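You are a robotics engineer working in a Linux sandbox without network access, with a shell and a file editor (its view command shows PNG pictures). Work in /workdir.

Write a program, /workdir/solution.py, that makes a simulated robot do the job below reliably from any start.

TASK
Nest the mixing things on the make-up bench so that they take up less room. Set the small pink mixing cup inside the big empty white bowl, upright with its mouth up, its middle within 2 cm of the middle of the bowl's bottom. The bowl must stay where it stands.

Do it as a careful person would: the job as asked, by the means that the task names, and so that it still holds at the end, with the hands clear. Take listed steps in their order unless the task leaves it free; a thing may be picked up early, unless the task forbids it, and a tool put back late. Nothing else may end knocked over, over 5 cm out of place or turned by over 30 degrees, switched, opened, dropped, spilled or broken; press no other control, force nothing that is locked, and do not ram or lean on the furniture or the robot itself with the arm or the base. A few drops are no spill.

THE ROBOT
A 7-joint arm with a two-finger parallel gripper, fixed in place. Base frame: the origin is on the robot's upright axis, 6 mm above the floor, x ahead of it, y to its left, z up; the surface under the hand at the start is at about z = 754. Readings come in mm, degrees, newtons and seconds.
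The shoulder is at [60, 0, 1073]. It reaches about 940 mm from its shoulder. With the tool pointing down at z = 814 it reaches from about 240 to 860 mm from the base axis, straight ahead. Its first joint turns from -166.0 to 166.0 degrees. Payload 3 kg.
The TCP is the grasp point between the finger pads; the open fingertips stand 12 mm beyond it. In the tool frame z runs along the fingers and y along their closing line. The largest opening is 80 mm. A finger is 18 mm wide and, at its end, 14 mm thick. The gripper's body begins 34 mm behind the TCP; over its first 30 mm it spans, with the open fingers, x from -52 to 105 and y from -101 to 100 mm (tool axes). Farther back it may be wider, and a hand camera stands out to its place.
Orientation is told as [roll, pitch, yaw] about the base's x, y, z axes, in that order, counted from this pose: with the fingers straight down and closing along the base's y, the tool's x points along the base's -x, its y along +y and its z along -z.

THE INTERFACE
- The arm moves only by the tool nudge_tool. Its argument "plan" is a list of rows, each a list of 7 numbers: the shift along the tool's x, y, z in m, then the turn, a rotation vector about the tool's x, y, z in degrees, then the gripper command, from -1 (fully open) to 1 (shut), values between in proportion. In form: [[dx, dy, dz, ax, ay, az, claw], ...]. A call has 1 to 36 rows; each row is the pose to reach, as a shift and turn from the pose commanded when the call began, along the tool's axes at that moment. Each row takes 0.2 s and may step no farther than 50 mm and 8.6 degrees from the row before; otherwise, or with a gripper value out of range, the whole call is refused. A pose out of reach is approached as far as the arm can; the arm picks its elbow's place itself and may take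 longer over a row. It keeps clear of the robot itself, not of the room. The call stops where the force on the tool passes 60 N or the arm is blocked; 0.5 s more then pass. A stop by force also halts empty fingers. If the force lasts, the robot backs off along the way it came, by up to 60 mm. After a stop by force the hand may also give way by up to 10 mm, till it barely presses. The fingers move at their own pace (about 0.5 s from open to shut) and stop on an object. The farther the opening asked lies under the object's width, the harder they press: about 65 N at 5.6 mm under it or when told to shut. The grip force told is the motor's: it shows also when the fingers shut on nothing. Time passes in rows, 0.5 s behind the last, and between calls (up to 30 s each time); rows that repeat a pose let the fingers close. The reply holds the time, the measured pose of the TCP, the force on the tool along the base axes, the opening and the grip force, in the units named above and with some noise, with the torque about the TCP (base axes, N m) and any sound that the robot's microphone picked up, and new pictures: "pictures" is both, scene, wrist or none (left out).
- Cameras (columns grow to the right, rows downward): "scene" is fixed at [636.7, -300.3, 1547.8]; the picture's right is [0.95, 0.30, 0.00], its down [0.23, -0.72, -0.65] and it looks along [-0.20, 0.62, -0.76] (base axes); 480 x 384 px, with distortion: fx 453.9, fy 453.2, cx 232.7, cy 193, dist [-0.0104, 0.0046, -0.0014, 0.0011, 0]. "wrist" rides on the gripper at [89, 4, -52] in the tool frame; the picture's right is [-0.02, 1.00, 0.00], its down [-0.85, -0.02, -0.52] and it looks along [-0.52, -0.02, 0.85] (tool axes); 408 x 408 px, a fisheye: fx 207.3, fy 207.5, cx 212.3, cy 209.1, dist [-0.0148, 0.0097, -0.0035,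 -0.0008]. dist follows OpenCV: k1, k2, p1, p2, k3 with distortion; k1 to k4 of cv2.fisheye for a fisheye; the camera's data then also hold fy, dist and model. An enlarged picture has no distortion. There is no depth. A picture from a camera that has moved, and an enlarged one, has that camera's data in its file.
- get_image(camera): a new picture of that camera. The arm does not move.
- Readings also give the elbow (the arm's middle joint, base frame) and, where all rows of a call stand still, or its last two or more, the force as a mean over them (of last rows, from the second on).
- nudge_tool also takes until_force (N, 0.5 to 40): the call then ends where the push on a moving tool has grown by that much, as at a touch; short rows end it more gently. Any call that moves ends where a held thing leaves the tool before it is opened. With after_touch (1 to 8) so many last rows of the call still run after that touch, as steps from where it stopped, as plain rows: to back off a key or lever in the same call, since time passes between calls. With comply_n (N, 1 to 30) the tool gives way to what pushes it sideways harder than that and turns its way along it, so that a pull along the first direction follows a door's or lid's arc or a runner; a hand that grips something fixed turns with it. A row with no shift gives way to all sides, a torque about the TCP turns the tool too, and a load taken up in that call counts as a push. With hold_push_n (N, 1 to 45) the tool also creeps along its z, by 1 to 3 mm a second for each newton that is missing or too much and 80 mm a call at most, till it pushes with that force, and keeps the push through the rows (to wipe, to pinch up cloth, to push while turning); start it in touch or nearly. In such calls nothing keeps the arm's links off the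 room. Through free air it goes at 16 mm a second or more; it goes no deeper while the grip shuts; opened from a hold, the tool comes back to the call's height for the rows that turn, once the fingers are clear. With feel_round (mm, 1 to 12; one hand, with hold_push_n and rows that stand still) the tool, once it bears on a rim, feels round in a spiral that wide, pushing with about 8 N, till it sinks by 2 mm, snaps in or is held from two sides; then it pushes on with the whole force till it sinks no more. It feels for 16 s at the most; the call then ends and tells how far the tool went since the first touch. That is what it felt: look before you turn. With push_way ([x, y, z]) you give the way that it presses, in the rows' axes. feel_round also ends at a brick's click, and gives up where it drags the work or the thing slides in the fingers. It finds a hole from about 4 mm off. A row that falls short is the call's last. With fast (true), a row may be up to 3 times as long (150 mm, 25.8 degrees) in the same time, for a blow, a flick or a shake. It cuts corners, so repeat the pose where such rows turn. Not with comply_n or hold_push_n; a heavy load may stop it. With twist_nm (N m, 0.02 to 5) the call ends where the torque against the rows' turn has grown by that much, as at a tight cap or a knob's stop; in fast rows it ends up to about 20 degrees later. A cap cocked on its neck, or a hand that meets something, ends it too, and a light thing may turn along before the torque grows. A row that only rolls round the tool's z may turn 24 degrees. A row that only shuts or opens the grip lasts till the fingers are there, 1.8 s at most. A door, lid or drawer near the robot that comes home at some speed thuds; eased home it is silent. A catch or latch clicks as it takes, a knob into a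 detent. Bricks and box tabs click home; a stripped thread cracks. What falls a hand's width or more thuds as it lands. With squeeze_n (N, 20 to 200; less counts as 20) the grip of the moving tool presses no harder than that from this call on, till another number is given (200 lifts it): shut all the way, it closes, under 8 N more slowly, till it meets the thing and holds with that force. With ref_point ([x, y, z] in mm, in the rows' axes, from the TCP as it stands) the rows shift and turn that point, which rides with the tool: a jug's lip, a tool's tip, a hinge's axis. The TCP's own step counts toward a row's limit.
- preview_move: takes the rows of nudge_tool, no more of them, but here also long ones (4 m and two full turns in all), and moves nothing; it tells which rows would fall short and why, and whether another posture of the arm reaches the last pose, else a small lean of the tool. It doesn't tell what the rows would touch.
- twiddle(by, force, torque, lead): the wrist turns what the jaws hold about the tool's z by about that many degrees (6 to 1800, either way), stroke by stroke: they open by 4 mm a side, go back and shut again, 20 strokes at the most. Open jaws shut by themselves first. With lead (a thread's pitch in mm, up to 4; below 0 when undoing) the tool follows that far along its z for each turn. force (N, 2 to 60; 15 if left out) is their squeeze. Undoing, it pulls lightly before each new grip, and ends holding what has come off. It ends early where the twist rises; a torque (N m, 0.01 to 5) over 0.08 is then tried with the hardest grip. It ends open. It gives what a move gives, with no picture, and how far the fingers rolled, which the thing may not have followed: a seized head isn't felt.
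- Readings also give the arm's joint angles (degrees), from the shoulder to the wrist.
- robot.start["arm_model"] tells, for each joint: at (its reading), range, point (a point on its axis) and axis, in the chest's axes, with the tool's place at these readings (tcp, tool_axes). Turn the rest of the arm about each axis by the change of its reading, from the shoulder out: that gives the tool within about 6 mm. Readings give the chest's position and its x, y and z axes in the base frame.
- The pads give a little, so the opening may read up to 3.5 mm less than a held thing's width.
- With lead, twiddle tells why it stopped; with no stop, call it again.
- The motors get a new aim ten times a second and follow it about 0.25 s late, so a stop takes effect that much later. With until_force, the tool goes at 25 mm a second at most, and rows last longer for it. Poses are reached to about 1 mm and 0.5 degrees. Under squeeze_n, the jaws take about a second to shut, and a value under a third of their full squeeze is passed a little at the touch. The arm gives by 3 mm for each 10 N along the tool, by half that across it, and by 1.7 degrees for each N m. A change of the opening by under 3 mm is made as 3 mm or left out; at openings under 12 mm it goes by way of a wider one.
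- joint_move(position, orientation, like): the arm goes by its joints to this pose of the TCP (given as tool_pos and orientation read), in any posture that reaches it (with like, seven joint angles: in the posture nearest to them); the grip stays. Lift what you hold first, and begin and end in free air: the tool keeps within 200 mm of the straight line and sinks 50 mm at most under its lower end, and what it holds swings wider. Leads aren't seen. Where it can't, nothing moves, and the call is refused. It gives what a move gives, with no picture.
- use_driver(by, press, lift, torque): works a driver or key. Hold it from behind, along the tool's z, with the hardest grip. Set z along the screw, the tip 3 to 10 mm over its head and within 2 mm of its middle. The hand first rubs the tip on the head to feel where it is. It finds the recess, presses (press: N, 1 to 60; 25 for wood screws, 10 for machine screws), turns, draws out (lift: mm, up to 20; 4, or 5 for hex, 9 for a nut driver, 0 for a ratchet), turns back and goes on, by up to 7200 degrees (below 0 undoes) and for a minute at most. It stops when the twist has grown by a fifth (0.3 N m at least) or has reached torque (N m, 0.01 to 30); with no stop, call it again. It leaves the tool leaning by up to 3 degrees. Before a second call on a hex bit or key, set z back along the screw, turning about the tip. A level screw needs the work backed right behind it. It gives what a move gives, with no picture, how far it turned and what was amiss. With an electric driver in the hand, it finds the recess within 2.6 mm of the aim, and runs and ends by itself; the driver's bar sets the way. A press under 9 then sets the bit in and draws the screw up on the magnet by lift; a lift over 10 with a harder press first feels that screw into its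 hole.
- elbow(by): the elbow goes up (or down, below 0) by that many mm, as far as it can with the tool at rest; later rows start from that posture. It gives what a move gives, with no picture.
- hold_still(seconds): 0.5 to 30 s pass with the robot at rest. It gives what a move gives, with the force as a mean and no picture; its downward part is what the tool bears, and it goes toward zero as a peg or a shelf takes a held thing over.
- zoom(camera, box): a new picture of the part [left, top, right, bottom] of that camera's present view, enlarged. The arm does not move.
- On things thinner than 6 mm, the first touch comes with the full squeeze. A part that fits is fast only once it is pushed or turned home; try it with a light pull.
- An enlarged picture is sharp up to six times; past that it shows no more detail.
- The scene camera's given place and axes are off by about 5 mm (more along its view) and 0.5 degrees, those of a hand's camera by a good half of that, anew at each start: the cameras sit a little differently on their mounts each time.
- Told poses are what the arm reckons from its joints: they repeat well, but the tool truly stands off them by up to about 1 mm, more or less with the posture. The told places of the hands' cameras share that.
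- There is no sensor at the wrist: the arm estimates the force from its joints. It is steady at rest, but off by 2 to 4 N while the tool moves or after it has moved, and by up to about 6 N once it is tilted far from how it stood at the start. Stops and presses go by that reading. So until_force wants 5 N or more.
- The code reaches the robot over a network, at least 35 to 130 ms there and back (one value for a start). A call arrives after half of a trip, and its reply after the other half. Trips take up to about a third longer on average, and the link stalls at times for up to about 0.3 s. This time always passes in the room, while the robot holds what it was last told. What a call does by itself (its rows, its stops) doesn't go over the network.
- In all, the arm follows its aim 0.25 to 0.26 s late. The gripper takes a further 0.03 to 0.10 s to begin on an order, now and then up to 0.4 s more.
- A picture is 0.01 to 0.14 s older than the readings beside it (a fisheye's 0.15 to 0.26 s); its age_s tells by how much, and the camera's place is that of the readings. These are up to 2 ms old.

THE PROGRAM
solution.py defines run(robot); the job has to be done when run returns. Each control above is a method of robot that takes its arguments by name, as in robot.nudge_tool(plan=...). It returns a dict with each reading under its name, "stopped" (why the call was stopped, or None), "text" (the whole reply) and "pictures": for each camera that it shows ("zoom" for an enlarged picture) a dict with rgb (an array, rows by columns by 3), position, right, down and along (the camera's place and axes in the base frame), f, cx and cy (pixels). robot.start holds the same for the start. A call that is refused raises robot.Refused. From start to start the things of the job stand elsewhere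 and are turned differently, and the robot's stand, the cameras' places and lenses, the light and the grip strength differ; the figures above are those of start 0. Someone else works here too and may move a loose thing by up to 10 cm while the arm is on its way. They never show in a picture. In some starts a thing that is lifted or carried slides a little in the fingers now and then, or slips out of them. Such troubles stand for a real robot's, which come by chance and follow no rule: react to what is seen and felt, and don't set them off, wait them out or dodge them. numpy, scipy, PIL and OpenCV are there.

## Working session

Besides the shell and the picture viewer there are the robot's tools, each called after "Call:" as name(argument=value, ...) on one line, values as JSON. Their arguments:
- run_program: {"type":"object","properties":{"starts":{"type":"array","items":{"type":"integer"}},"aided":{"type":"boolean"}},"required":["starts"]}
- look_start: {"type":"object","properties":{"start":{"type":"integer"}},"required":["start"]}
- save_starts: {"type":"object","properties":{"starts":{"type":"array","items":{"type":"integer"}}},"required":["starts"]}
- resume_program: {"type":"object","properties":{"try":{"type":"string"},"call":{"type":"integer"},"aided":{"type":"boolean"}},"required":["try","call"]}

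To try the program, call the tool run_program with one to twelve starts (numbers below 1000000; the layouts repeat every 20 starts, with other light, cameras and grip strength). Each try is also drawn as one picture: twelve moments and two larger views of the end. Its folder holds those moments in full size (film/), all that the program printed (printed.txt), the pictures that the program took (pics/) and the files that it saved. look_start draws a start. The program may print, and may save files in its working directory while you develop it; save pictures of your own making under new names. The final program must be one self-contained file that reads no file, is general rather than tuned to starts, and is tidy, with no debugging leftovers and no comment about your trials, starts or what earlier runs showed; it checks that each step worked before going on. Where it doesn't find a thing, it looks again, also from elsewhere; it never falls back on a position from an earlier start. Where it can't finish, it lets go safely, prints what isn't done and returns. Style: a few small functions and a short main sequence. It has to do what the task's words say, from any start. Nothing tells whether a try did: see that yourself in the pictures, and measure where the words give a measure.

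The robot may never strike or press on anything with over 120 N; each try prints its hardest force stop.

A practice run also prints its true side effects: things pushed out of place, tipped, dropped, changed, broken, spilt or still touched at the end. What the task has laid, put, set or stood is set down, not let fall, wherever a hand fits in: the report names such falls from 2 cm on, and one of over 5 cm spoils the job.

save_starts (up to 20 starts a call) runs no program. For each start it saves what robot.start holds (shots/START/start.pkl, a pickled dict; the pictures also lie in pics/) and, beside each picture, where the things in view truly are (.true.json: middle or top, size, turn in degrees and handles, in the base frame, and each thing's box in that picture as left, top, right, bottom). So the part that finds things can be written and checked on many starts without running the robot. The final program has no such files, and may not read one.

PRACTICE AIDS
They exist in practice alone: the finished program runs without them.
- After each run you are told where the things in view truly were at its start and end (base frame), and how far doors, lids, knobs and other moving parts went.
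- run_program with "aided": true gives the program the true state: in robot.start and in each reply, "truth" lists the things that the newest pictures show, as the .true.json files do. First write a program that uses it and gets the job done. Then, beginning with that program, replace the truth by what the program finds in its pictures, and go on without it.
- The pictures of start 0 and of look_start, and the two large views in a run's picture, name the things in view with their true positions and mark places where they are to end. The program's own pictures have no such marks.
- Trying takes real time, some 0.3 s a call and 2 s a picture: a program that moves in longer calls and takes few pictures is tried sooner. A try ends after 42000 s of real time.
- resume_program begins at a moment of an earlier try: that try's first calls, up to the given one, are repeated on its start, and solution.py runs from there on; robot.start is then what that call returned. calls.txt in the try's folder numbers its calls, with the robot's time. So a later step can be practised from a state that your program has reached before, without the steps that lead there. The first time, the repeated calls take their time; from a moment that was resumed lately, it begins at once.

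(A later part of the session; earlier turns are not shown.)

Call:
run_program(starts=[110,111,112,113,114,115,116,117,118,119])

```text
start 110: the program ran to its end; ended at 56 s after 23 calls; force stops 0; side effects: none; picture: runs/024_start110/film.png
truly, at the start (base frame, mm): mask mixing cup middle [593.0, 434.0, 789.0], turned -69.0 degrees; rinse bowl top [187.0, 381.0, 766.0], turned -162.0 degrees; rinsing bowl middle [187.0, 381.0, 797.0], turned -162.0 degrees; middle bench drawer middle [337.0, 451.0, 655.0], slid to 54.5 (shut 0.0, open 280.0); silver ring middle [331.0, 687.0, 769.0], turned -65.0 degrees; face cloth middle [480.0, 674.0, 762.0], its own corners [[410.0, 592.0, 763.0], [557.0, 605.0, 763.0], [549.0, 752.0, 762.0], [401.0, 739.0, 763.0]], 100% lying open; ring dish middle [324.0, 701.0, 769.0], turned -65.0 degrees; gold ring middle [317.0, 716.0, 769.0], turned -65.0 degrees
truly, at the end (base frame, mm): mask mixing cup middle [187.0, 380.0, 794.0], turned -38.0 degrees; rinse bowl top [187.0, 381.0, 766.0], turned -162.0 degrees; rinsing bowl middle [187.0, 381.0, 797.0], turned -162.0 degrees; palette lid middle [97.0, 606.0, 774.0], turned to -0.0 degrees (shut 0.0, open 115.0); eyeshadow palette middle [97.0, 606.0, 766.0], turned 27.0 degrees; tool pot middle [-6.0, 578.0, 812.0], turned -38.0 degrees; nail polish cap middle [-95.0, 476.0, 798.0], turned 30.0 degrees; nail polish bottle middle [-95.0, 476.0, 782.0], turned 30.0 degrees; middle bench drawer middle [337.0, 451.0, 655.0], slid to 54.5 (shut 0.0, open 280.0); left bench drawer middle [-59.0, 461.0, 655.0], slid to 0.0 (shut 0.0, open 280.0); nail polish cap middle [-79.0, 611.0, 798.0], turned -17.0 degrees; kabuki brush middle [185.0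, 723.0, 801.0], turned -111.0 degrees; nail polish bottle middle [-79.0, 611.0, 782.0], turned -17.0 degrees; silver ring middle [331.0, 687.0, 769.0], turned -65.0 degrees; ring dish middle [324.0, 701.0, 769.0], turned -65.0 degrees; gold ring middle [317.0, 716.0, 769.0], turned -65.0 degrees
truly, parts that move: middle bench drawer slides from 0 (shut) to 280 (open) mm: 54.5 at the start, 54.5 to 54.5 on the way, 54.5 at the end; palette lid turns from 0 (shut) to 115 (open) degrees: -0 at the start, -0 to -0 on the way, -0 at the end; left bench drawer slides from 0 (shut) to 280 (open) mm: 0 at the start, 0 to 0 on the way, 0 at the end; right bench drawer slides from 0 (shut) to 280 (open) mm: 0 at the start, 0 to 0 on the way, 0 at the end; face brush head turns from 0 (shut) to 360 (open) degrees: 0 at the start, 0 to 0 on the way, 0 at the end; mask pump slides from 0 (shut) to 11 (open) mm: -0 at the start, -0 to -0 on the way, -0 at the end; jewellery bath button slides from 0 (shut) to 2 (open) mm: -0 at the start, -0 to -0 on the way, -0 at the end; face brush button slides from 0 (shut) to 2 (open) mm: -0 at the start, -0 to -0 on the way, -0 at the end
Done: the cup stands in the bowl, 2 mm from its middle.

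start 111: the program ran to its end; ended at 44 s after 20 calls; force stops 0; side effects: none; picture: runs/024_start111/film.png
truly, at the start (base frame, mm): mask mixing cup middle [607.0, 425.0, 796.0], turned 171.0 degrees; rinse bowl top [363.0, 356.0, 773.0], turned -147.0 degrees; tool pot middle [89.0, 518.0, 818.0], turned -35.0 degrees; nail polish cap middle [75.0, 585.0, 809.0], turned -2.0 degrees; nail polish cap middle [-19.0, 553.0, 809.0], turned -19.0 degrees; nail polish cap middle [11.0, 593.0, 809.0], turned 8.0 degrees; nail polish bottle middle [75.0, 585.0, 792.0], turned -2.0 degrees; nail polish bottle middle [-19.0, 553.0, 792.0], turned -19.0 degrees; nail polish bottle middle [11.0, 593.0, 792.0], turned 8.0 degrees; palette lid middle [207.0, 589.0, 781.0], turned to -0.0 degrees (shut 0.0, open 115.0); eyeshadow palette middle [207.0, 589.0, 773.0], turned -44.0 degrees; rinsing bowl middle [363.0, 356.0, 804.0], turned -147.0 degrees; left bench drawer middle [36.0, 461.0, 662.0], slid to 0.0 (shut 0.0, open 280.0); gel brush middle [-113.0, 591.0, 772.0], turned -97.0 degrees; gel pot lid middle [-31.0, 688.0, 787.0], turned -7.0 degrees; gel colour pot middle [-31.0, 688.0, 778.0], turned -7.0 degrees
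truly, at the end (base frame, mm): mask mixing cup middle [363.0, 352.0, 801.0], turned -154.0 degrees; rinse bowl top [363.0, 356.0, 773.0], turned -147.0 degrees; rinsing bowl middle [363.0, 356.0, 804.0], turned -147.0 degrees; middle bench drawer middle [425.0, 416.0, 662.0], slid to 0.0 (shut 0.0, open 280.0); silver ring middle [465.0, 557.0, 776.0], turned -120.0 degrees; ring dish middle [473.0, 571.0, 776.0], turned -120.0 degrees; palette lid middle [207.0, 589.0, 781.0], turned to -0.0 degrees (shut 0.0, open 115.0); tool pot middle [89.0, 518.0, 818.0], turned -35.0 degrees; eyeshadow palette middle [207.0, 589.0, 773.0], turned -44.0 degrees; gold ring middle [481.0, 585.0, 776.0], turned -120.0 degrees; kabuki brush middle [361.0, 645.0, 808.0], turned -123.0 degrees; nail polish cap middle [75.0, 585.0, 809.0], turned -2.0 degrees; face cloth middle [609.0, 546.0, 769.0], its own corners [[522.0, 483.0, 769.0], [668.0, 461.0, 769.0], [693.0, 606.0, 769.0], [547.0, 628.0, 770.0]], 100% lying open; nail polish bottle middle [75.0, 585.0, 792.0], turned -2.0 degrees; left bench drawer middle [36.0, 461.0, 662.0], slid to 0.0 (shut 0.0, open 280.0); nail polish cap middle [-19.0, 553.0, 809.0], turned -19.0 degrees
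truly, parts that move: palette lid turns from 0 (shut) to 115 (open) degrees: -0 at the start, -0 to -0 on the way, -0 at the end; left bench drawer slides from 0 (shut) to 280 (open) mm: 0 at the start, 0 to 0 on the way, 0 at the end; middle bench drawer slides from 0 (shut) to 280 (open) mm: 0 at the start, 0 to 0 on the way, 0 at the end; jewellery bath button slides from 0 (shut) to 2 (open) mm: -0 at the start, -0 to -0 on the way, -0 at the end; face brush head turns from 0 (shut) to 360 (open) degrees: 0 at the start, 0 to 0 on the way, 0 at the end; jewellery bath lid turns from 0 (shut) to 100 (open) degrees: -0 at the start, -0 to -0 on the way, -0 at the end; mask pump slides from 0 (shut) to 11 (open) mm: -0 at the start, -0 to -0 on the way, -0 at the end; face brush button slides from 0 (shut) to 2 (open) mm: -0 at the start, -0 to -0 on the way, -0 at the end
Done: the cup stands in the bowl, 1 mm from its middle.

start 112: the program ran to its end; ended at 45 s after 19 calls; force stops 0; side effects: none; picture: runs/024_start112/film.png
truly, at the start (base frame, mm): mask mixing cup middle [753.0, 474.0, 786.0], turned 112.0 degrees; rinse bowl top [451.0, 499.0, 763.0], turned 31.0 degrees; rinsing bowl middle [451.0, 499.0, 793.0], turned 31.0 degrees
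truly, at the end (base frame, mm): mask mixing cup middle [453.0, 498.0, 791.0], turned 129.0 degrees; rinse bowl top [451.0, 499.0, 763.0], turned 31.0 degrees; rinsing bowl middle [451.0, 499.0, 793.0], turned 31.0 degrees; face cloth middle [499.0, 689.0, 759.0], its own corners [[424.0, 611.0, 759.0], [572.0, 615.0, 759.0], [572.0, 762.0, 759.0], [424.0, 759.0, 760.0]], 100% lying open; silver ring middle [346.0, 737.0, 766.0], turned -112.0 degrees; ring dish middle [351.0, 751.0, 766.0], turned -112.0 degrees; gold ring middle [357.0, 766.0, 766.0], turned -112.0 degrees; face brush head middle [623.0, 758.0, 872.0], turned to 0.0 degrees (shut 0.0, open 360.0); mask spatula middle [679.0, 636.0, 761.0], turned 22.0 degrees; face brush button middle [622.0, 759.0, 830.0], slid to -0.0 (shut 0.0, open 2.0); electric face brush middle [613.0, 776.0, 825.0], turned 29.0 degrees; kabuki brush middle [203.0, 753.0, 798.0], turned -39.0 degrees; palette lid middle [107.0, 686.0, 771.0], turned to -0.0 degrees (shut 0.0, open 115.0); jewellery bath lid middle [441.0, 896.0, 848.0], turned to -0.0 degrees (shut 0.0, open 100.0); mask pump middle [636.0, 858.0, 905.0], slid to -0.0 (shut 0.0, open 11.0); jewellery cleaning bath middle [441.0, 888.0, 802.0], turned 3.0 degrees
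truly, parts that move: face brush head turns from 0 (shut) to 360 (open) degrees: 0 at the start, 0 to 0 on the way, 0 at the end; face brush button slides from 0 (shut) to 2 (open) mm: -0 at the start, -0 to -0 on the way, -0 at the end; jewellery bath button slides from 0 (shut) to 2 (open) mm: -0 at the start, -0 to -0 on the way, -0 at the end; palette lid turns from 0 (shut) to 115 (open) degrees: -0 at the start, -0 to -0 on the way, -0 at the end; mask pump slides from 0 (shut) to 11 (open) mm: -0 at the start, -0 to -0 on the way, -0 at the end; jewellery bath lid turns from 0 (shut) to 100 (open) degrees: -0 at the start, -0 to -0 on the way, -0 at the end
Done: the cup stands in the bowl, 1 mm from its middle.

start 113: the program ran to its end; ended at 53 s after 23 calls; force stops 0; side effects: none; picture: runs/024_start113/film.png
truly, at the start (base frame, mm): mask mixing cup middle [636.0, 586.0, 793.0], turned -172.0 degrees; rinse bowl top [371.0, 461.0, 771.0], turned -139.0 degrees; rinsing bowl middle [371.0, 461.0, 801.0], turned -139.0 degrees
truly, at the end (base frame, mm): mask mixing cup middle [373.0, 461.0, 798.0], turned -157.0 degrees; rinse bowl top [371.0, 461.0, 771.0], turned -139.0 degrees; rinsing bowl middle [371.0, 461.0, 801.0], turned -139.0 degrees; silver ring middle [296.0, 640.0, 773.0], turned -107.0 degrees; ring dish middle [301.0, 655.0, 774.0], turned -107.0 degrees; middle bench drawer middle [305.0, 456.0, 659.0], slid to 51.5 (shut 0.0, open 280.0); gold ring middle [306.0, 670.0, 773.0], turned -107.0 degrees; face cloth middle [456.0, 671.0, 767.0], its own corners [[384.0, 591.0, 767.0], [531.0, 599.0, 767.0], [527.0, 746.0, 767.0], [380.0, 738.0, 767.0]], 100% lying open; kabuki brush middle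 [182.0, 674.0, 805.0], turned -127.0 degrees; palette lid middle [84.0, 594.0, 779.0], turned to -0.0 degrees (shut 0.0, open 115.0); eyeshadow palette middle [84.0, 594.0, 770.0], turned 51.0 degrees; jewellery bath button middle [394.0, 804.0, 804.0], slid to -0.0 (shut 0.0, open 2.0); mask spatula middle [627.0, 665.0, 769.0], turned 29.0 degrees; tool pot middle [-25.0, 572.0, 816.0], turned 49.0 degrees; face brush head middle [516.0, 838.0, 880.0], turned to 0.0 degrees (shut 0.0, open 360.0)
truly, parts that move: middle bench drawer slides from 0 (shut) to 280 (open) mm: 51.5 at the start, 51.5 to 51.5 on the way, 51.5 at the end; palette lid turns from 0 (shut) to 115 (open) degrees: -0 at the start, -0 to -0 on the way, -0 at the end; jewellery bath button slides from 0 (shut) to 2 (open) mm: -0 at the start, -0 to -0 on the way, -0 at the end; mask pump slides from 0 (shut) to 11 (open) mm: -0 at the start, -0 to -0 on the way, -0 at the end; face brush head turns from 0 (shut) to 360 (open) degrees: 0 at the start, 0 to 0 on the way, 0 at the end; glass cleaner trigger turns from 0 (shut) to 22 (open) degrees: -0 at the start, -0 to -0 on the way, -0 at the end; face brush button slides from 0 (shut) to 2 (open) mm: -0 at the start, -0 to -0 on the way, -0 at the end; soap pump slides from 0 (shut) to 11 (open) mm: -0 at the start, -0 to -0 on the way, -0 at the end
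Done: the cup stands in the bowl, 3 mm from its middle.

start 114: the program ran to its end; ended at 44 s after 19 calls; force stops 0; side effects: none; picture: runs/024_start114/film.png
truly, at the start (base frame, mm): mask mixing cup middle [665.0, 425.0, 789.0], turned -136.0 degrees; rinse bowl top [344.0, 388.0, 767.0], turned -180.0 degrees; rinsing bowl middle [344.0, 388.0, 797.0], turned -180.0 degrees; palette lid middle [260.0, 621.0, 774.0], turned to -0.0 degrees (shut 0.0, open 115.0); eyeshadow palette middle [260.0, 621.0, 766.0], turned 64.0 degrees; silver ring middle [448.0, 604.0, 769.0], turned -102.0 degrees; kabuki brush middle [329.0, 699.0, 801.0], turned -130.0 degrees; ring dish middle [451.0, 620.0, 769.0], turned -102.0 degrees; tool pot middle [88.0, 575.0, 812.0], turned 25.0 degrees; gold ring middle [454.0, 635.0, 769.0], turned -102.0 degrees; middle bench drawer middle [413.0, 471.0, 655.0], slid to 0.0 (shut 0.0, open 280.0); nail polish cap middle [9.0, 583.0, 798.0], turned -2.0 degrees; face cloth middle [591.0, 610.0, 762.0], its own corners [[507.0, 542.0, 763.0], [654.0, 527.0, 763.0], [672.0, 674.0, 762.0], [525.0, 688.0, 763.0]], 100% lying open; nail polish bottle middle [9.0, 583.0, 782.0], turned -2.0 degrees
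truly, at the end (base frame, mm): mask mixing cup middle [346.0, 387.0, 794.0], turned -119.0 degrees; rinse bowl top [344.0, 388.0, 767.0], turned -180.0 degrees; rinsing bowl middle [344.0, 388.0, 797.0], turned -180.0 degrees; palette lid middle [260.0, 621.0, 774.0], turned to -0.0 degrees (shut 0.0, open 115.0); middle bench drawer middle [413.0, 471.0, 655.0], slid to 0.0 (shut 0.0, open 280.0); eyeshadow palette middle [260.0, 621.0, 766.0], turned 64.0 degrees; silver ring middle [448.0, 604.0, 769.0], turned -102.0 degrees; ring dish middle [451.0, 620.0, 769.0], turned -102.0 degrees; tool pot middle [88.0, 575.0, 812.0], turned 25.0 degrees; gold ring middle [454.0, 635.0, 769.0], turned -102.0 degrees; kabuki brush middle [329.0, 699.0, 801.0], turned -130.0 degrees; nail polish cap middle [9.0, 583.0, 798.0], turned -2.0 degrees; face cloth middle [591.0, 610.0, 762.0], its own corners [[507.0, 542.0, 763.0], [654.0, 527.0, 763.0], [672.0, 674.0, 762.0], [525.0, 688.0, 763.0]], 100% lying open; nail polish bottle middle [9.0, 583.0, 782.0], turned -2.0 degrees; left bench drawer middle [22.0, 499.0, 655.0], slid to 0.0 (shut 0.0, open 280.0); nail polish cap middle [-37.0, 588.0, 798.0], turned -16.0 degrees
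truly, parts that move: palette lid turns from 0 (shut) to 115 (open) degrees: -0 at the start, -0 to -0 on the way, -0 at the end; middle bench drawer slides from 0 (shut) to 280 (open) mm: 0 at the start, 0 to 0 on the way, 0 at the end; left bench drawer slides from 0 (shut) to 280 (open) mm: 0 at the start, 0 to 0 on the way, 0 at the end; face brush head turns from 0 (shut) to 360 (open) degrees: 0 at the start, 0 to 0 on the way, 0 at the end; jewellery bath button slides from 0 (shut) to 2 (open) mm: -0 at the start, -0 to -0 on the way, -0 at the end; mask pump slides from 0 (shut) to 11 (open) mm: -0 at the start, -0 to -0 on the way, -0 at the end; face brush button slides from 0 (shut) to 2 (open) mm: -0 at the start, -0 to -0 on the way, -0 at the end
Done: the cup stands in the bowl, 0 mm from its middle.

start 115: the program ran to its end; ended at 46 s after 19 calls; force stops 0; side effects: none; picture: runs/024_start115/film.png
truly, at the start (base frame, mm): mask mixing cup middle [786.0, 358.0, 790.0], turned 62.0 degrees; rinse bowl top [273.0, 388.0, 767.0], turned -51.0 degrees; rinsing bowl middle [273.0, 388.0, 797.0], turned -51.0 degrees; palette lid middle [167.0, 593.0, 775.0], turned to -0.0 degrees (shut 0.0, open 115.0); tool pot middle [-43.0, 569.0, 812.0], turned 2.0 degrees; eyeshadow palette middle [167.0, 593.0, 766.0], turned -29.0 degrees; nail polish cap middle [-93.0, 533.0, 800.0], turned 4.0 degrees; kabuki brush middle [185.0, 682.0, 801.0], turned -56.0 degrees; nail polish cap middle [-115.0, 577.0, 800.0], turned 17.0 degrees; nail polish bottle middle [-93.0, 533.0, 784.0], turned 4.0 degrees; nail polish cap middle [-139.0, 534.0, 800.0], turned -10.0 degrees; nail polish bottle middle [-115.0, 577.0, 784.0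], turned 17.0 degrees; nail polish bottle middle [-139.0, 534.0, 784.0], turned -10.0 degrees; silver ring middle [345.0, 645.0, 769.0], turned -88.0 degrees
truly, at the end (base frame, mm): mask mixing cup middle [275.0, 387.0, 795.0], turned 99.0 degrees; rinse bowl top [273.0, 388.0, 767.0], turned -51.0 degrees; rinsing bowl middle [273.0, 388.0, 797.0], turned -51.0 degrees; palette lid middle [167.0, 593.0, 775.0], turned to -0.0 degrees (shut 0.0, open 115.0); eyeshadow palette middle [167.0, 593.0, 766.0], turned -29.0 degrees; middle bench drawer middle [320.0, 462.0, 655.0], slid to 0.0 (shut 0.0, open 280.0); silver ring middle [345.0, 645.0, 769.0], turned -88.0 degrees; kabuki brush middle [185.0, 682.0, 801.0], turned -56.0 degrees; ring dish middle [344.0, 661.0, 770.0], turned -88.0 degrees; gold ring middle [344.0, 677.0, 769.0], turned -88.0 degrees; tool pot middle [-43.0, 569.0, 812.0], turned 2.0 degrees; face cloth middle [483.0, 618.0, 763.0], its own corners [[407.0, 542.0, 763.0], [554.0, 542.0, 763.0], [558.0, 690.0, 763.0], [410.0, 689.0, 764.0]], 100% lying open; nail polish cap middle [-93.0, 533.0, 800.0], turned 4.0 degrees; nail polish bottle middle [-93.0, 533.0, 784.0], turned 4.0 degrees; left bench drawer middle [-72.0, 451.0, 655.0], slid to 0.0 (shut 0.0, open 280.0)
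truly, parts that move: palette lid turns from 0 (shut) to 115 (open) degrees: -0 at the start, -0 to -0 on the way, -0 at the end; middle bench drawer slides from 0 (shut) to 280 (open) mm: 0 at the start, 0 to 0 on the way, 0 at the end; left bench drawer slides from 0 (shut) to 280 (open) mm: 0 at the start, 0 to 0 on the way, 0 at the end; right bench drawer slides from 0 (shut) to 280 (open) mm: 0 at the start, 0 to 0 on the way, 0 at the end; glass cleaner trigger turns from 0 (shut) to 22 (open) degrees: -0 at the start, -0 to -0 on the way, -0 at the end; jewellery bath button slides from 0 (shut) to 2 (open) mm: -0 at the start, -0 to -0 on the way, -0 at the end
Done: the cup stands in the bowl, 1 mm from its middle.

start 116: the program ran to its end; ended at 43 s after 19 calls; force stops 0; side effects: none; picture: runs/024_start116/film.png
truly, at the start (base frame, mm): mask mixing cup middle [520.0, 364.0, 795.0], turned -57.0 degrees; rinse bowl top [215.0, 443.0, 772.0], turned -132.0 degrees; rinsing bowl middle [215.0, 443.0, 802.0], turned -132.0 degrees; face cloth middle [458.0, 657.0, 768.0], its own corners [[384.0, 580.0, 768.0], [531.0, 583.0, 768.0], [531.0, 730.0, 768.0], [384.0, 727.0, 769.0]], 100% lying open; silver ring middle [292.0, 668.0, 775.0], turned -122.0 degrees; ring dish middle [300.0, 681.0, 775.0], turned -122.0 degrees; mask spatula middle [599.0, 603.0, 770.0], turned -43.0 degrees; gold ring middle [309.0, 695.0, 775.0], turned -122.0 degrees; palette lid middle [146.0, 605.0, 780.0], turned to -0.0 degrees (shut 0.0, open 115.0); eyeshadow palette middle [147.0, 606.0, 772.0], turned -26.0 degrees; face brush head middle [533.0, 765.0, 881.0], turned to 0.0 degrees (shut 0.0, open 360.0); kabuki brush middle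 [162.0, 696.0, 807.0], turned -56.0 degrees
truly, at the end (base frame, mm): mask mixing cup middle [216.0, 442.0, 800.0], turned -24.0 degrees; rinse bowl top [215.0, 443.0, 772.0], turned -132.0 degrees; rinsing bowl middle [215.0, 443.0, 802.0], turned -132.0 degrees; palette lid middle [146.0, 605.0, 780.0], turned to -0.0 degrees (shut 0.0, open 115.0); eyeshadow palette middle [147.0, 606.0, 772.0], turned -26.0 degrees; kabuki brush middle [162.0, 696.0, 807.0], turned -56.0 degrees; silver ring middle [292.0, 668.0, 775.0], turned -122.0 degrees; nail polish cap middle [-83.0, 508.0, 810.0], turned 57.0 degrees; ring dish middle [300.0, 681.0, 775.0], turned -122.0 degrees; nail polish bottle middle [-83.0, 508.0, 791.0], turned 57.0 degrees; tool pot middle [-47.0, 611.0, 817.0], turned 60.0 degrees; gold ring middle [309.0, 695.0, 775.0], turned -122.0 degrees; face cloth middle [458.0, 657.0, 768.0], its own corners [[384.0, 580.0, 768.0], [531.0, 583.0, 768.0], [531.0, 730.0, 768.0], [384.0, 727.0, 769.0]], 100% lying open; nail polish cap middle [-139.0, 603.0, 810.0], turned 18.0 degrees; nail polish cap middle [-162.0, 558.0, 810.0], turned -9.0 degrees; nail polish bottle middle [-139.0, 603.0, 791.0], turned 18.0 degrees
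truly, parts that move: palette lid turns from 0 (shut) to 115 (open) degrees: -0 at the start, -0 to -0 on the way, -0 at the end; face brush head turns from 0 (shut) to 360 (open) degrees: 0 at the start, 0 to 0 on the way, 0 at the end; middle bench drawer slides from 0 (shut) to 280 (open) mm: 0 at the start, 0 to 0 on the way, 0 at the end; right bench drawer slides from 0 (shut) to 280 (open) mm: -0 at the start, -0 to -0 on the way, -0 at the end
Done: the cup stands in the bowl, 2 mm from its middle.

start 117: the program ran to its end; ended at 45 s after 19 calls; force stops 0; side effects: none; picture: runs/024_start117/film.png
truly, at the start (base frame, mm): mask mixing cup middle [569.0, 568.0, 791.0], turned 85.0 degrees; rinse bowl top [227.0, 484.0, 768.0], turned 133.0 degrees; rinsing bowl middle [227.0, 484.0, 798.0], turned 133.0 degrees; palette lid middle [187.0, 652.0, 776.0], turned to -0.0 degrees (shut 0.0, open 115.0); eyeshadow palette middle [187.0, 652.0, 767.0], turned -33.0 degrees; middle bench drawer middle [347.0, 530.0, 656.0], slid to 30.1 (shut 0.0, open 280.0); tool pot middle [28.0, 627.0, 813.0], turned -14.0 degrees; silver ring middle [356.0, 744.0, 770.0], turned -84.0 degrees
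truly, at the end (base frame, mm): mask mixing cup middle [227.0, 483.0, 796.0], turned 110.0 degrees; rinse bowl top [227.0, 484.0, 768.0], turned 133.0 degrees; rinsing bowl middle [227.0, 484.0, 798.0], turned 133.0 degrees; palette lid middle [187.0, 652.0, 776.0], turned to -0.0 degrees (shut 0.0, open 115.0); eyeshadow palette middle [187.0, 652.0, 767.0], turned -33.0 degrees; tool pot middle [28.0, 627.0, 813.0], turned -14.0 degrees; middle bench drawer middle [347.0, 530.0, 656.0], slid to 30.1 (shut 0.0, open 280.0); nail polish cap middle [-40.0, 622.0, 802.0], turned -11.0 degrees; nail polish bottle middle [-40.0, 622.0, 785.0], turned -11.0 degrees; kabuki brush middle [251.0, 781.0, 802.0], turned -72.0 degrees; nail polish cap middle [-118.0, 534.0, 802.0], turned -19.0 degrees; silver ring middle [356.0, 744.0, 770.0], turned -84.0 degrees; nail polish bottle middle [-118.0, 534.0, 785.0], turned -19.0 degrees; ring dish middle [355.0, 760.0, 771.0], turned -84.0 degrees; left bench drawer middle [-46.0, 521.0, 656.0], slid to 0.0 (shut 0.0, open 280.0); gold ring middle [353.0, 776.0, 770.0], turned -84.0 degrees
truly, parts that move: palette lid turns from 0 (shut) to 115 (open) degrees: -0 at the start, -0 to -0 on the way, -0 at the end; middle bench drawer slides from 0 (shut) to 280 (open) mm: 30.1 at the start, 30.1 to 30.1 on the way, 30.1 at the end; left bench drawer slides from 0 (shut) to 280 (open) mm: 0 at the start, 0 to 0 on the way, 0 at the end; face brush head turns from 0 (shut) to 360 (open) degrees: 0 at the start, 0 to 0 on the way, 0 at the end; face brush button slides from 0 (shut) to 2 (open) mm: -0 at the start, -0 to -0 on the way, -0 at the end; mask pump slides from 0 (shut) to 11 (open) mm: -0 at the start, -0 to -0 on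 the way, -0 at the end; right bench drawer slides from 0 (shut) to 280 (open) mm: 41.3 at the start, 41.3 to 41.3 on the way, 41.3 at the end; jewellery bath button slides from 0 (shut) to 2 (open) mm: -0 at the start, -0 to -0 on the way, -0 at the end
Done: the cup stands in the bowl, 2 mm from its middle.

start 118: the program ran to its end; ended at 58 s after 23 calls; force stops 0; side effects: none; picture: runs/024_start118/film.png
truly, at the start (base frame, mm): mask mixing cup middle [693.0, 474.0, 782.0], turned 138.0 degrees; rinse bowl top [233.0, 436.0, 759.0], turned 142.0 degrees; rinsing bowl middle [233.0, 436.0, 789.0], turned 142.0 degrees; middle bench drawer middle [294.0, 476.0, 647.0], slid to 37.8 (shut 0.0, open 280.0); palette lid middle [146.0, 652.0, 767.0], turned to -0.0 degrees (shut 0.0, open 115.0); eyeshadow palette middle [146.0, 652.0, 759.0], turned -41.0 degrees; silver ring middle [317.0, 696.0, 762.0], turned -88.0 degrees; tool pot middle [-54.0, 571.0, 804.0], turned -21.0 degrees
truly, at the end (base frame, mm): mask mixing cup middle [232.0, 435.0, 787.0], turned 174.0 degrees; rinse bowl top [233.0, 436.0, 759.0], turned 142.0 degrees; rinsing bowl middle [233.0, 436.0, 789.0], turned 142.0 degrees; middle bench drawer middle [294.0, 476.0, 647.0], slid to 37.8 (shut 0.0, open 280.0); palette lid middle [146.0, 652.0, 767.0], turned to -0.0 degrees (shut 0.0, open 115.0); eyeshadow palette middle [146.0, 652.0, 759.0], turned -41.0 degrees; tool pot middle [-54.0, 571.0, 804.0], turned -21.0 degrees; silver ring middle [317.0, 696.0, 762.0], turned -88.0 degrees; ring dish middle [317.0, 712.0, 762.0], turned -88.0 degrees; gold ring middle [316.0, 728.0, 762.0], turned -88.0 degrees; nail polish cap middle [-125.0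, 563.0, 796.0], turned 19.0 degrees; kabuki brush middle [214.0, 776.0, 794.0], turned -61.0 degrees; face cloth middle [456.0, 670.0, 755.0], its own corners [[380.0, 594.0, 755.0], [527.0, 595.0, 755.0], [530.0, 742.0, 755.0], [382.0, 741.0, 756.0]], 100% lying open; nail polish cap middle [-80.0, 652.0, 796.0], turned 17.0 degrees; nail polish bottle middle [-125.0, 563.0, 778.0], turned 19.0 degrees; left bench drawer middle [-98.0, 469.0, 647.0], slid to 31.8 (shut 0.0, open 280.0)
truly, parts that move: middle bench drawer slides from 0 (shut) to 280 (open) mm: 37.8 at the start, 37.8 to 37.8 on the way, 37.8 at the end; palette lid turns from 0 (shut) to 115 (open) degrees: -0 at the start, -0 to -0 on the way, -0 at the end; left bench drawer slides from 0 (shut) to 280 (open) mm: 31.8 at the start, 31.8 to 31.8 on the way, 31.8 at the end; glass cleaner trigger turns from 0 (shut) to 22 (open) degrees: -0 at the start, -0 to -0 on the way, -0 at the end; face brush head turns from 0 (shut) to 360 (open) degrees: 0 at the start, 0 to 0 on the way, 0 at the end; soap pump slides from 0 (shut) to 11 (open) mm: -0 at the start, -0 to -0 on the way, -0 at the end; jewellery bath button slides from 0 (shut) to 2 (open) mm: -0 at the start, -0 to -0 on the way, -0 at the end; face brush button slides from 0 (shut) to 2 (open) mm: -0 at the start, -0 to -0 on the way, -0 at the end
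Done: the cup stands in the bowl, 4 mm from its middle.

start 119: the program ran to its end; ended at 43 s after 19 calls; force stops 0; side effects: none; picture: runs/024_start119/film.png
truly, at the start (base frame, mm): mask mixing cup middle [653.0, 303.0, 792.0], turned -132.0 degrees; rinse bowl top [463.0, 386.0, 769.0], turned 72.0 degrees
truly, at the end (base frame, mm): mask mixing cup middle [464.0, 386.0, 797.0], turned -115.0 degrees; rinse bowl top [463.0, 386.0, 769.0], turned 72.0 degrees; rinsing bowl middle [463.0, 386.0, 799.0], turned 72.0 degrees; silver ring middle [382.0, 596.0, 771.0], turned -155.0 degrees; ring dish middle [397.0, 603.0, 772.0], turned -155.0 degrees; gold ring middle [411.0, 610.0, 771.0], turned -155.0 degrees; face cloth middle [542.0, 588.0, 765.0], its own corners [[457.0, 522.0, 765.0], [603.0, 505.0, 765.0], [625.0, 651.0, 765.0], [478.0, 668.0, 766.0]], 100% lying open; kabuki brush middle [285.0, 629.0, 803.0], turned -151.0 degrees; mask spatula middle [689.0, 490.0, 767.0], turned 16.0 degrees; palette lid middle [166.0, 575.0, 777.0], turned to -0.0 degrees (shut 0.0, open 115.0); eyeshadow palette middle [165.0, 576.0, 768.0], turned 26.0 degrees; face brush head middle [677.0, 655.0, 878.0], turned to 0.0 degrees (shut 0.0, open 360.0); face brush button middle [676.0, 657.0, 836.0], slid to -0.0 (shut 0.0, open 2.0); electric face brush middle [669.0, 675.0, 831.0], turned 22.0 degrees
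truly, parts that move: palette lid turns from 0 (shut) to 115 (open) degrees: -0 at the start, -0 to -0 on the way, -0 at the end; face brush head turns from 0 (shut) to 360 (open) degrees: 0 at the start, 0 to 0 on the way, 0 at the end; face brush button slides from 0 (shut) to 2 (open) mm: -0 at the start, -0 to -0 on the way, -0 at the end; jewellery bath button slides from 0 (shut) to 2 (open) mm: -0 at the start, -0 to -0 on the way, -0 at the end; middle bench drawer slides from 0 (shut) to 280 (open) mm: 0 at the start, 0 to 0 on the way, 0 at the end; right bench drawer slides from 0 (shut) to 280 (open) mm: 0 at the start, 0 to 0 on the way, 0 at the end; jewellery bath lid turns from 0 (shut) to 100 (open) degrees: -0 at the start, -0 to -0 on the way, -0 at the end
Done: the cup stands in the bowl, 3 mm from its middle.
```

View /workdir/runs/023_start107/film.png

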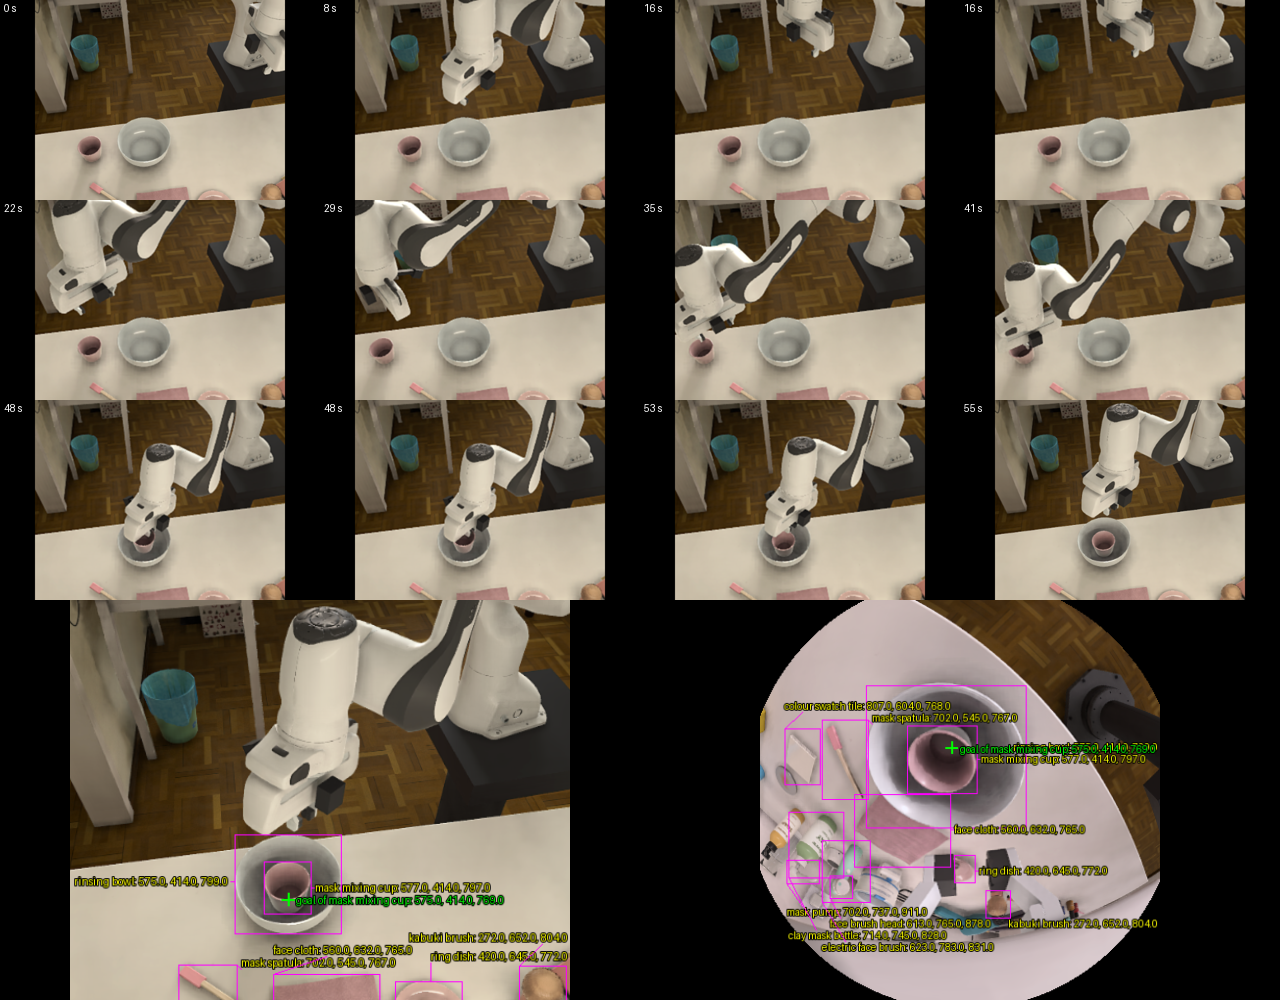

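```bash
cd /workdir && python - <<'E'
import glob
from PIL import Image,ImageDraw
fs=sorted(glob.glob('runs/02[34]_start1*/film.png'))
M=Image.new('RGB',(5*280,4*224))
for i,f in enumerate(fs):
    im=Image.open(f).crop((995,400,1245,600)).resize((280,224),Image.LANCZOS); ImageDraw.Draw(im).text((4,4),f[14:17],fill='yellow')
    M.paste(im,(i%5*280,i//5*224))
M.save('final20.png')
E
cat runs/02[34]_start1*/printed.txt | sed 's/[0-9]\+/N/' | sort | uniq -c; cmp main.py solution.py && md5sum solution.py
```

```text
     20 Done: the cup stands in the bowl, N mm from its middle.
f6b5f939148eb78afbbe1387007e003e  solution.py
```

View /workdir/final20.png

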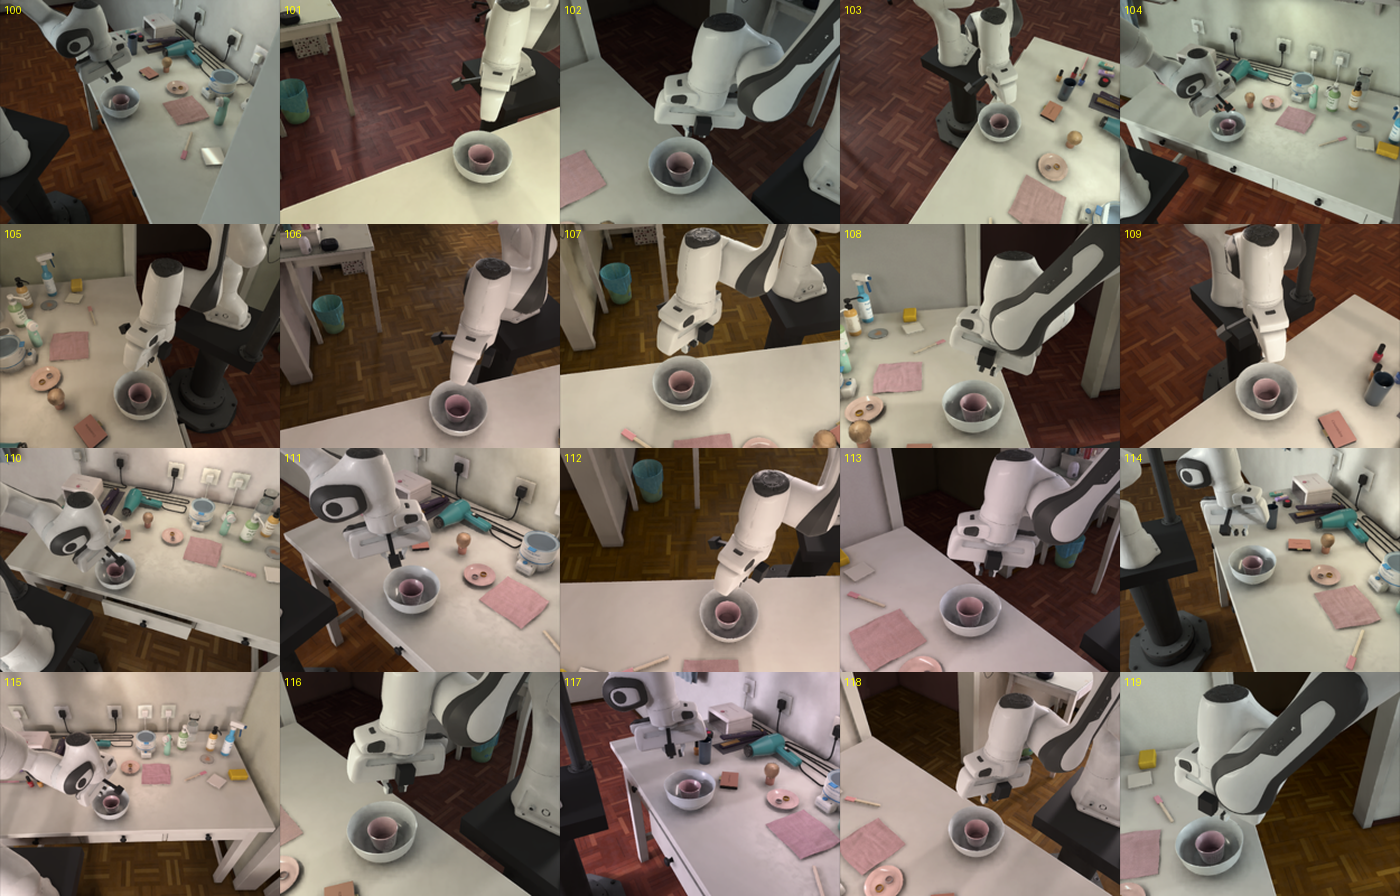

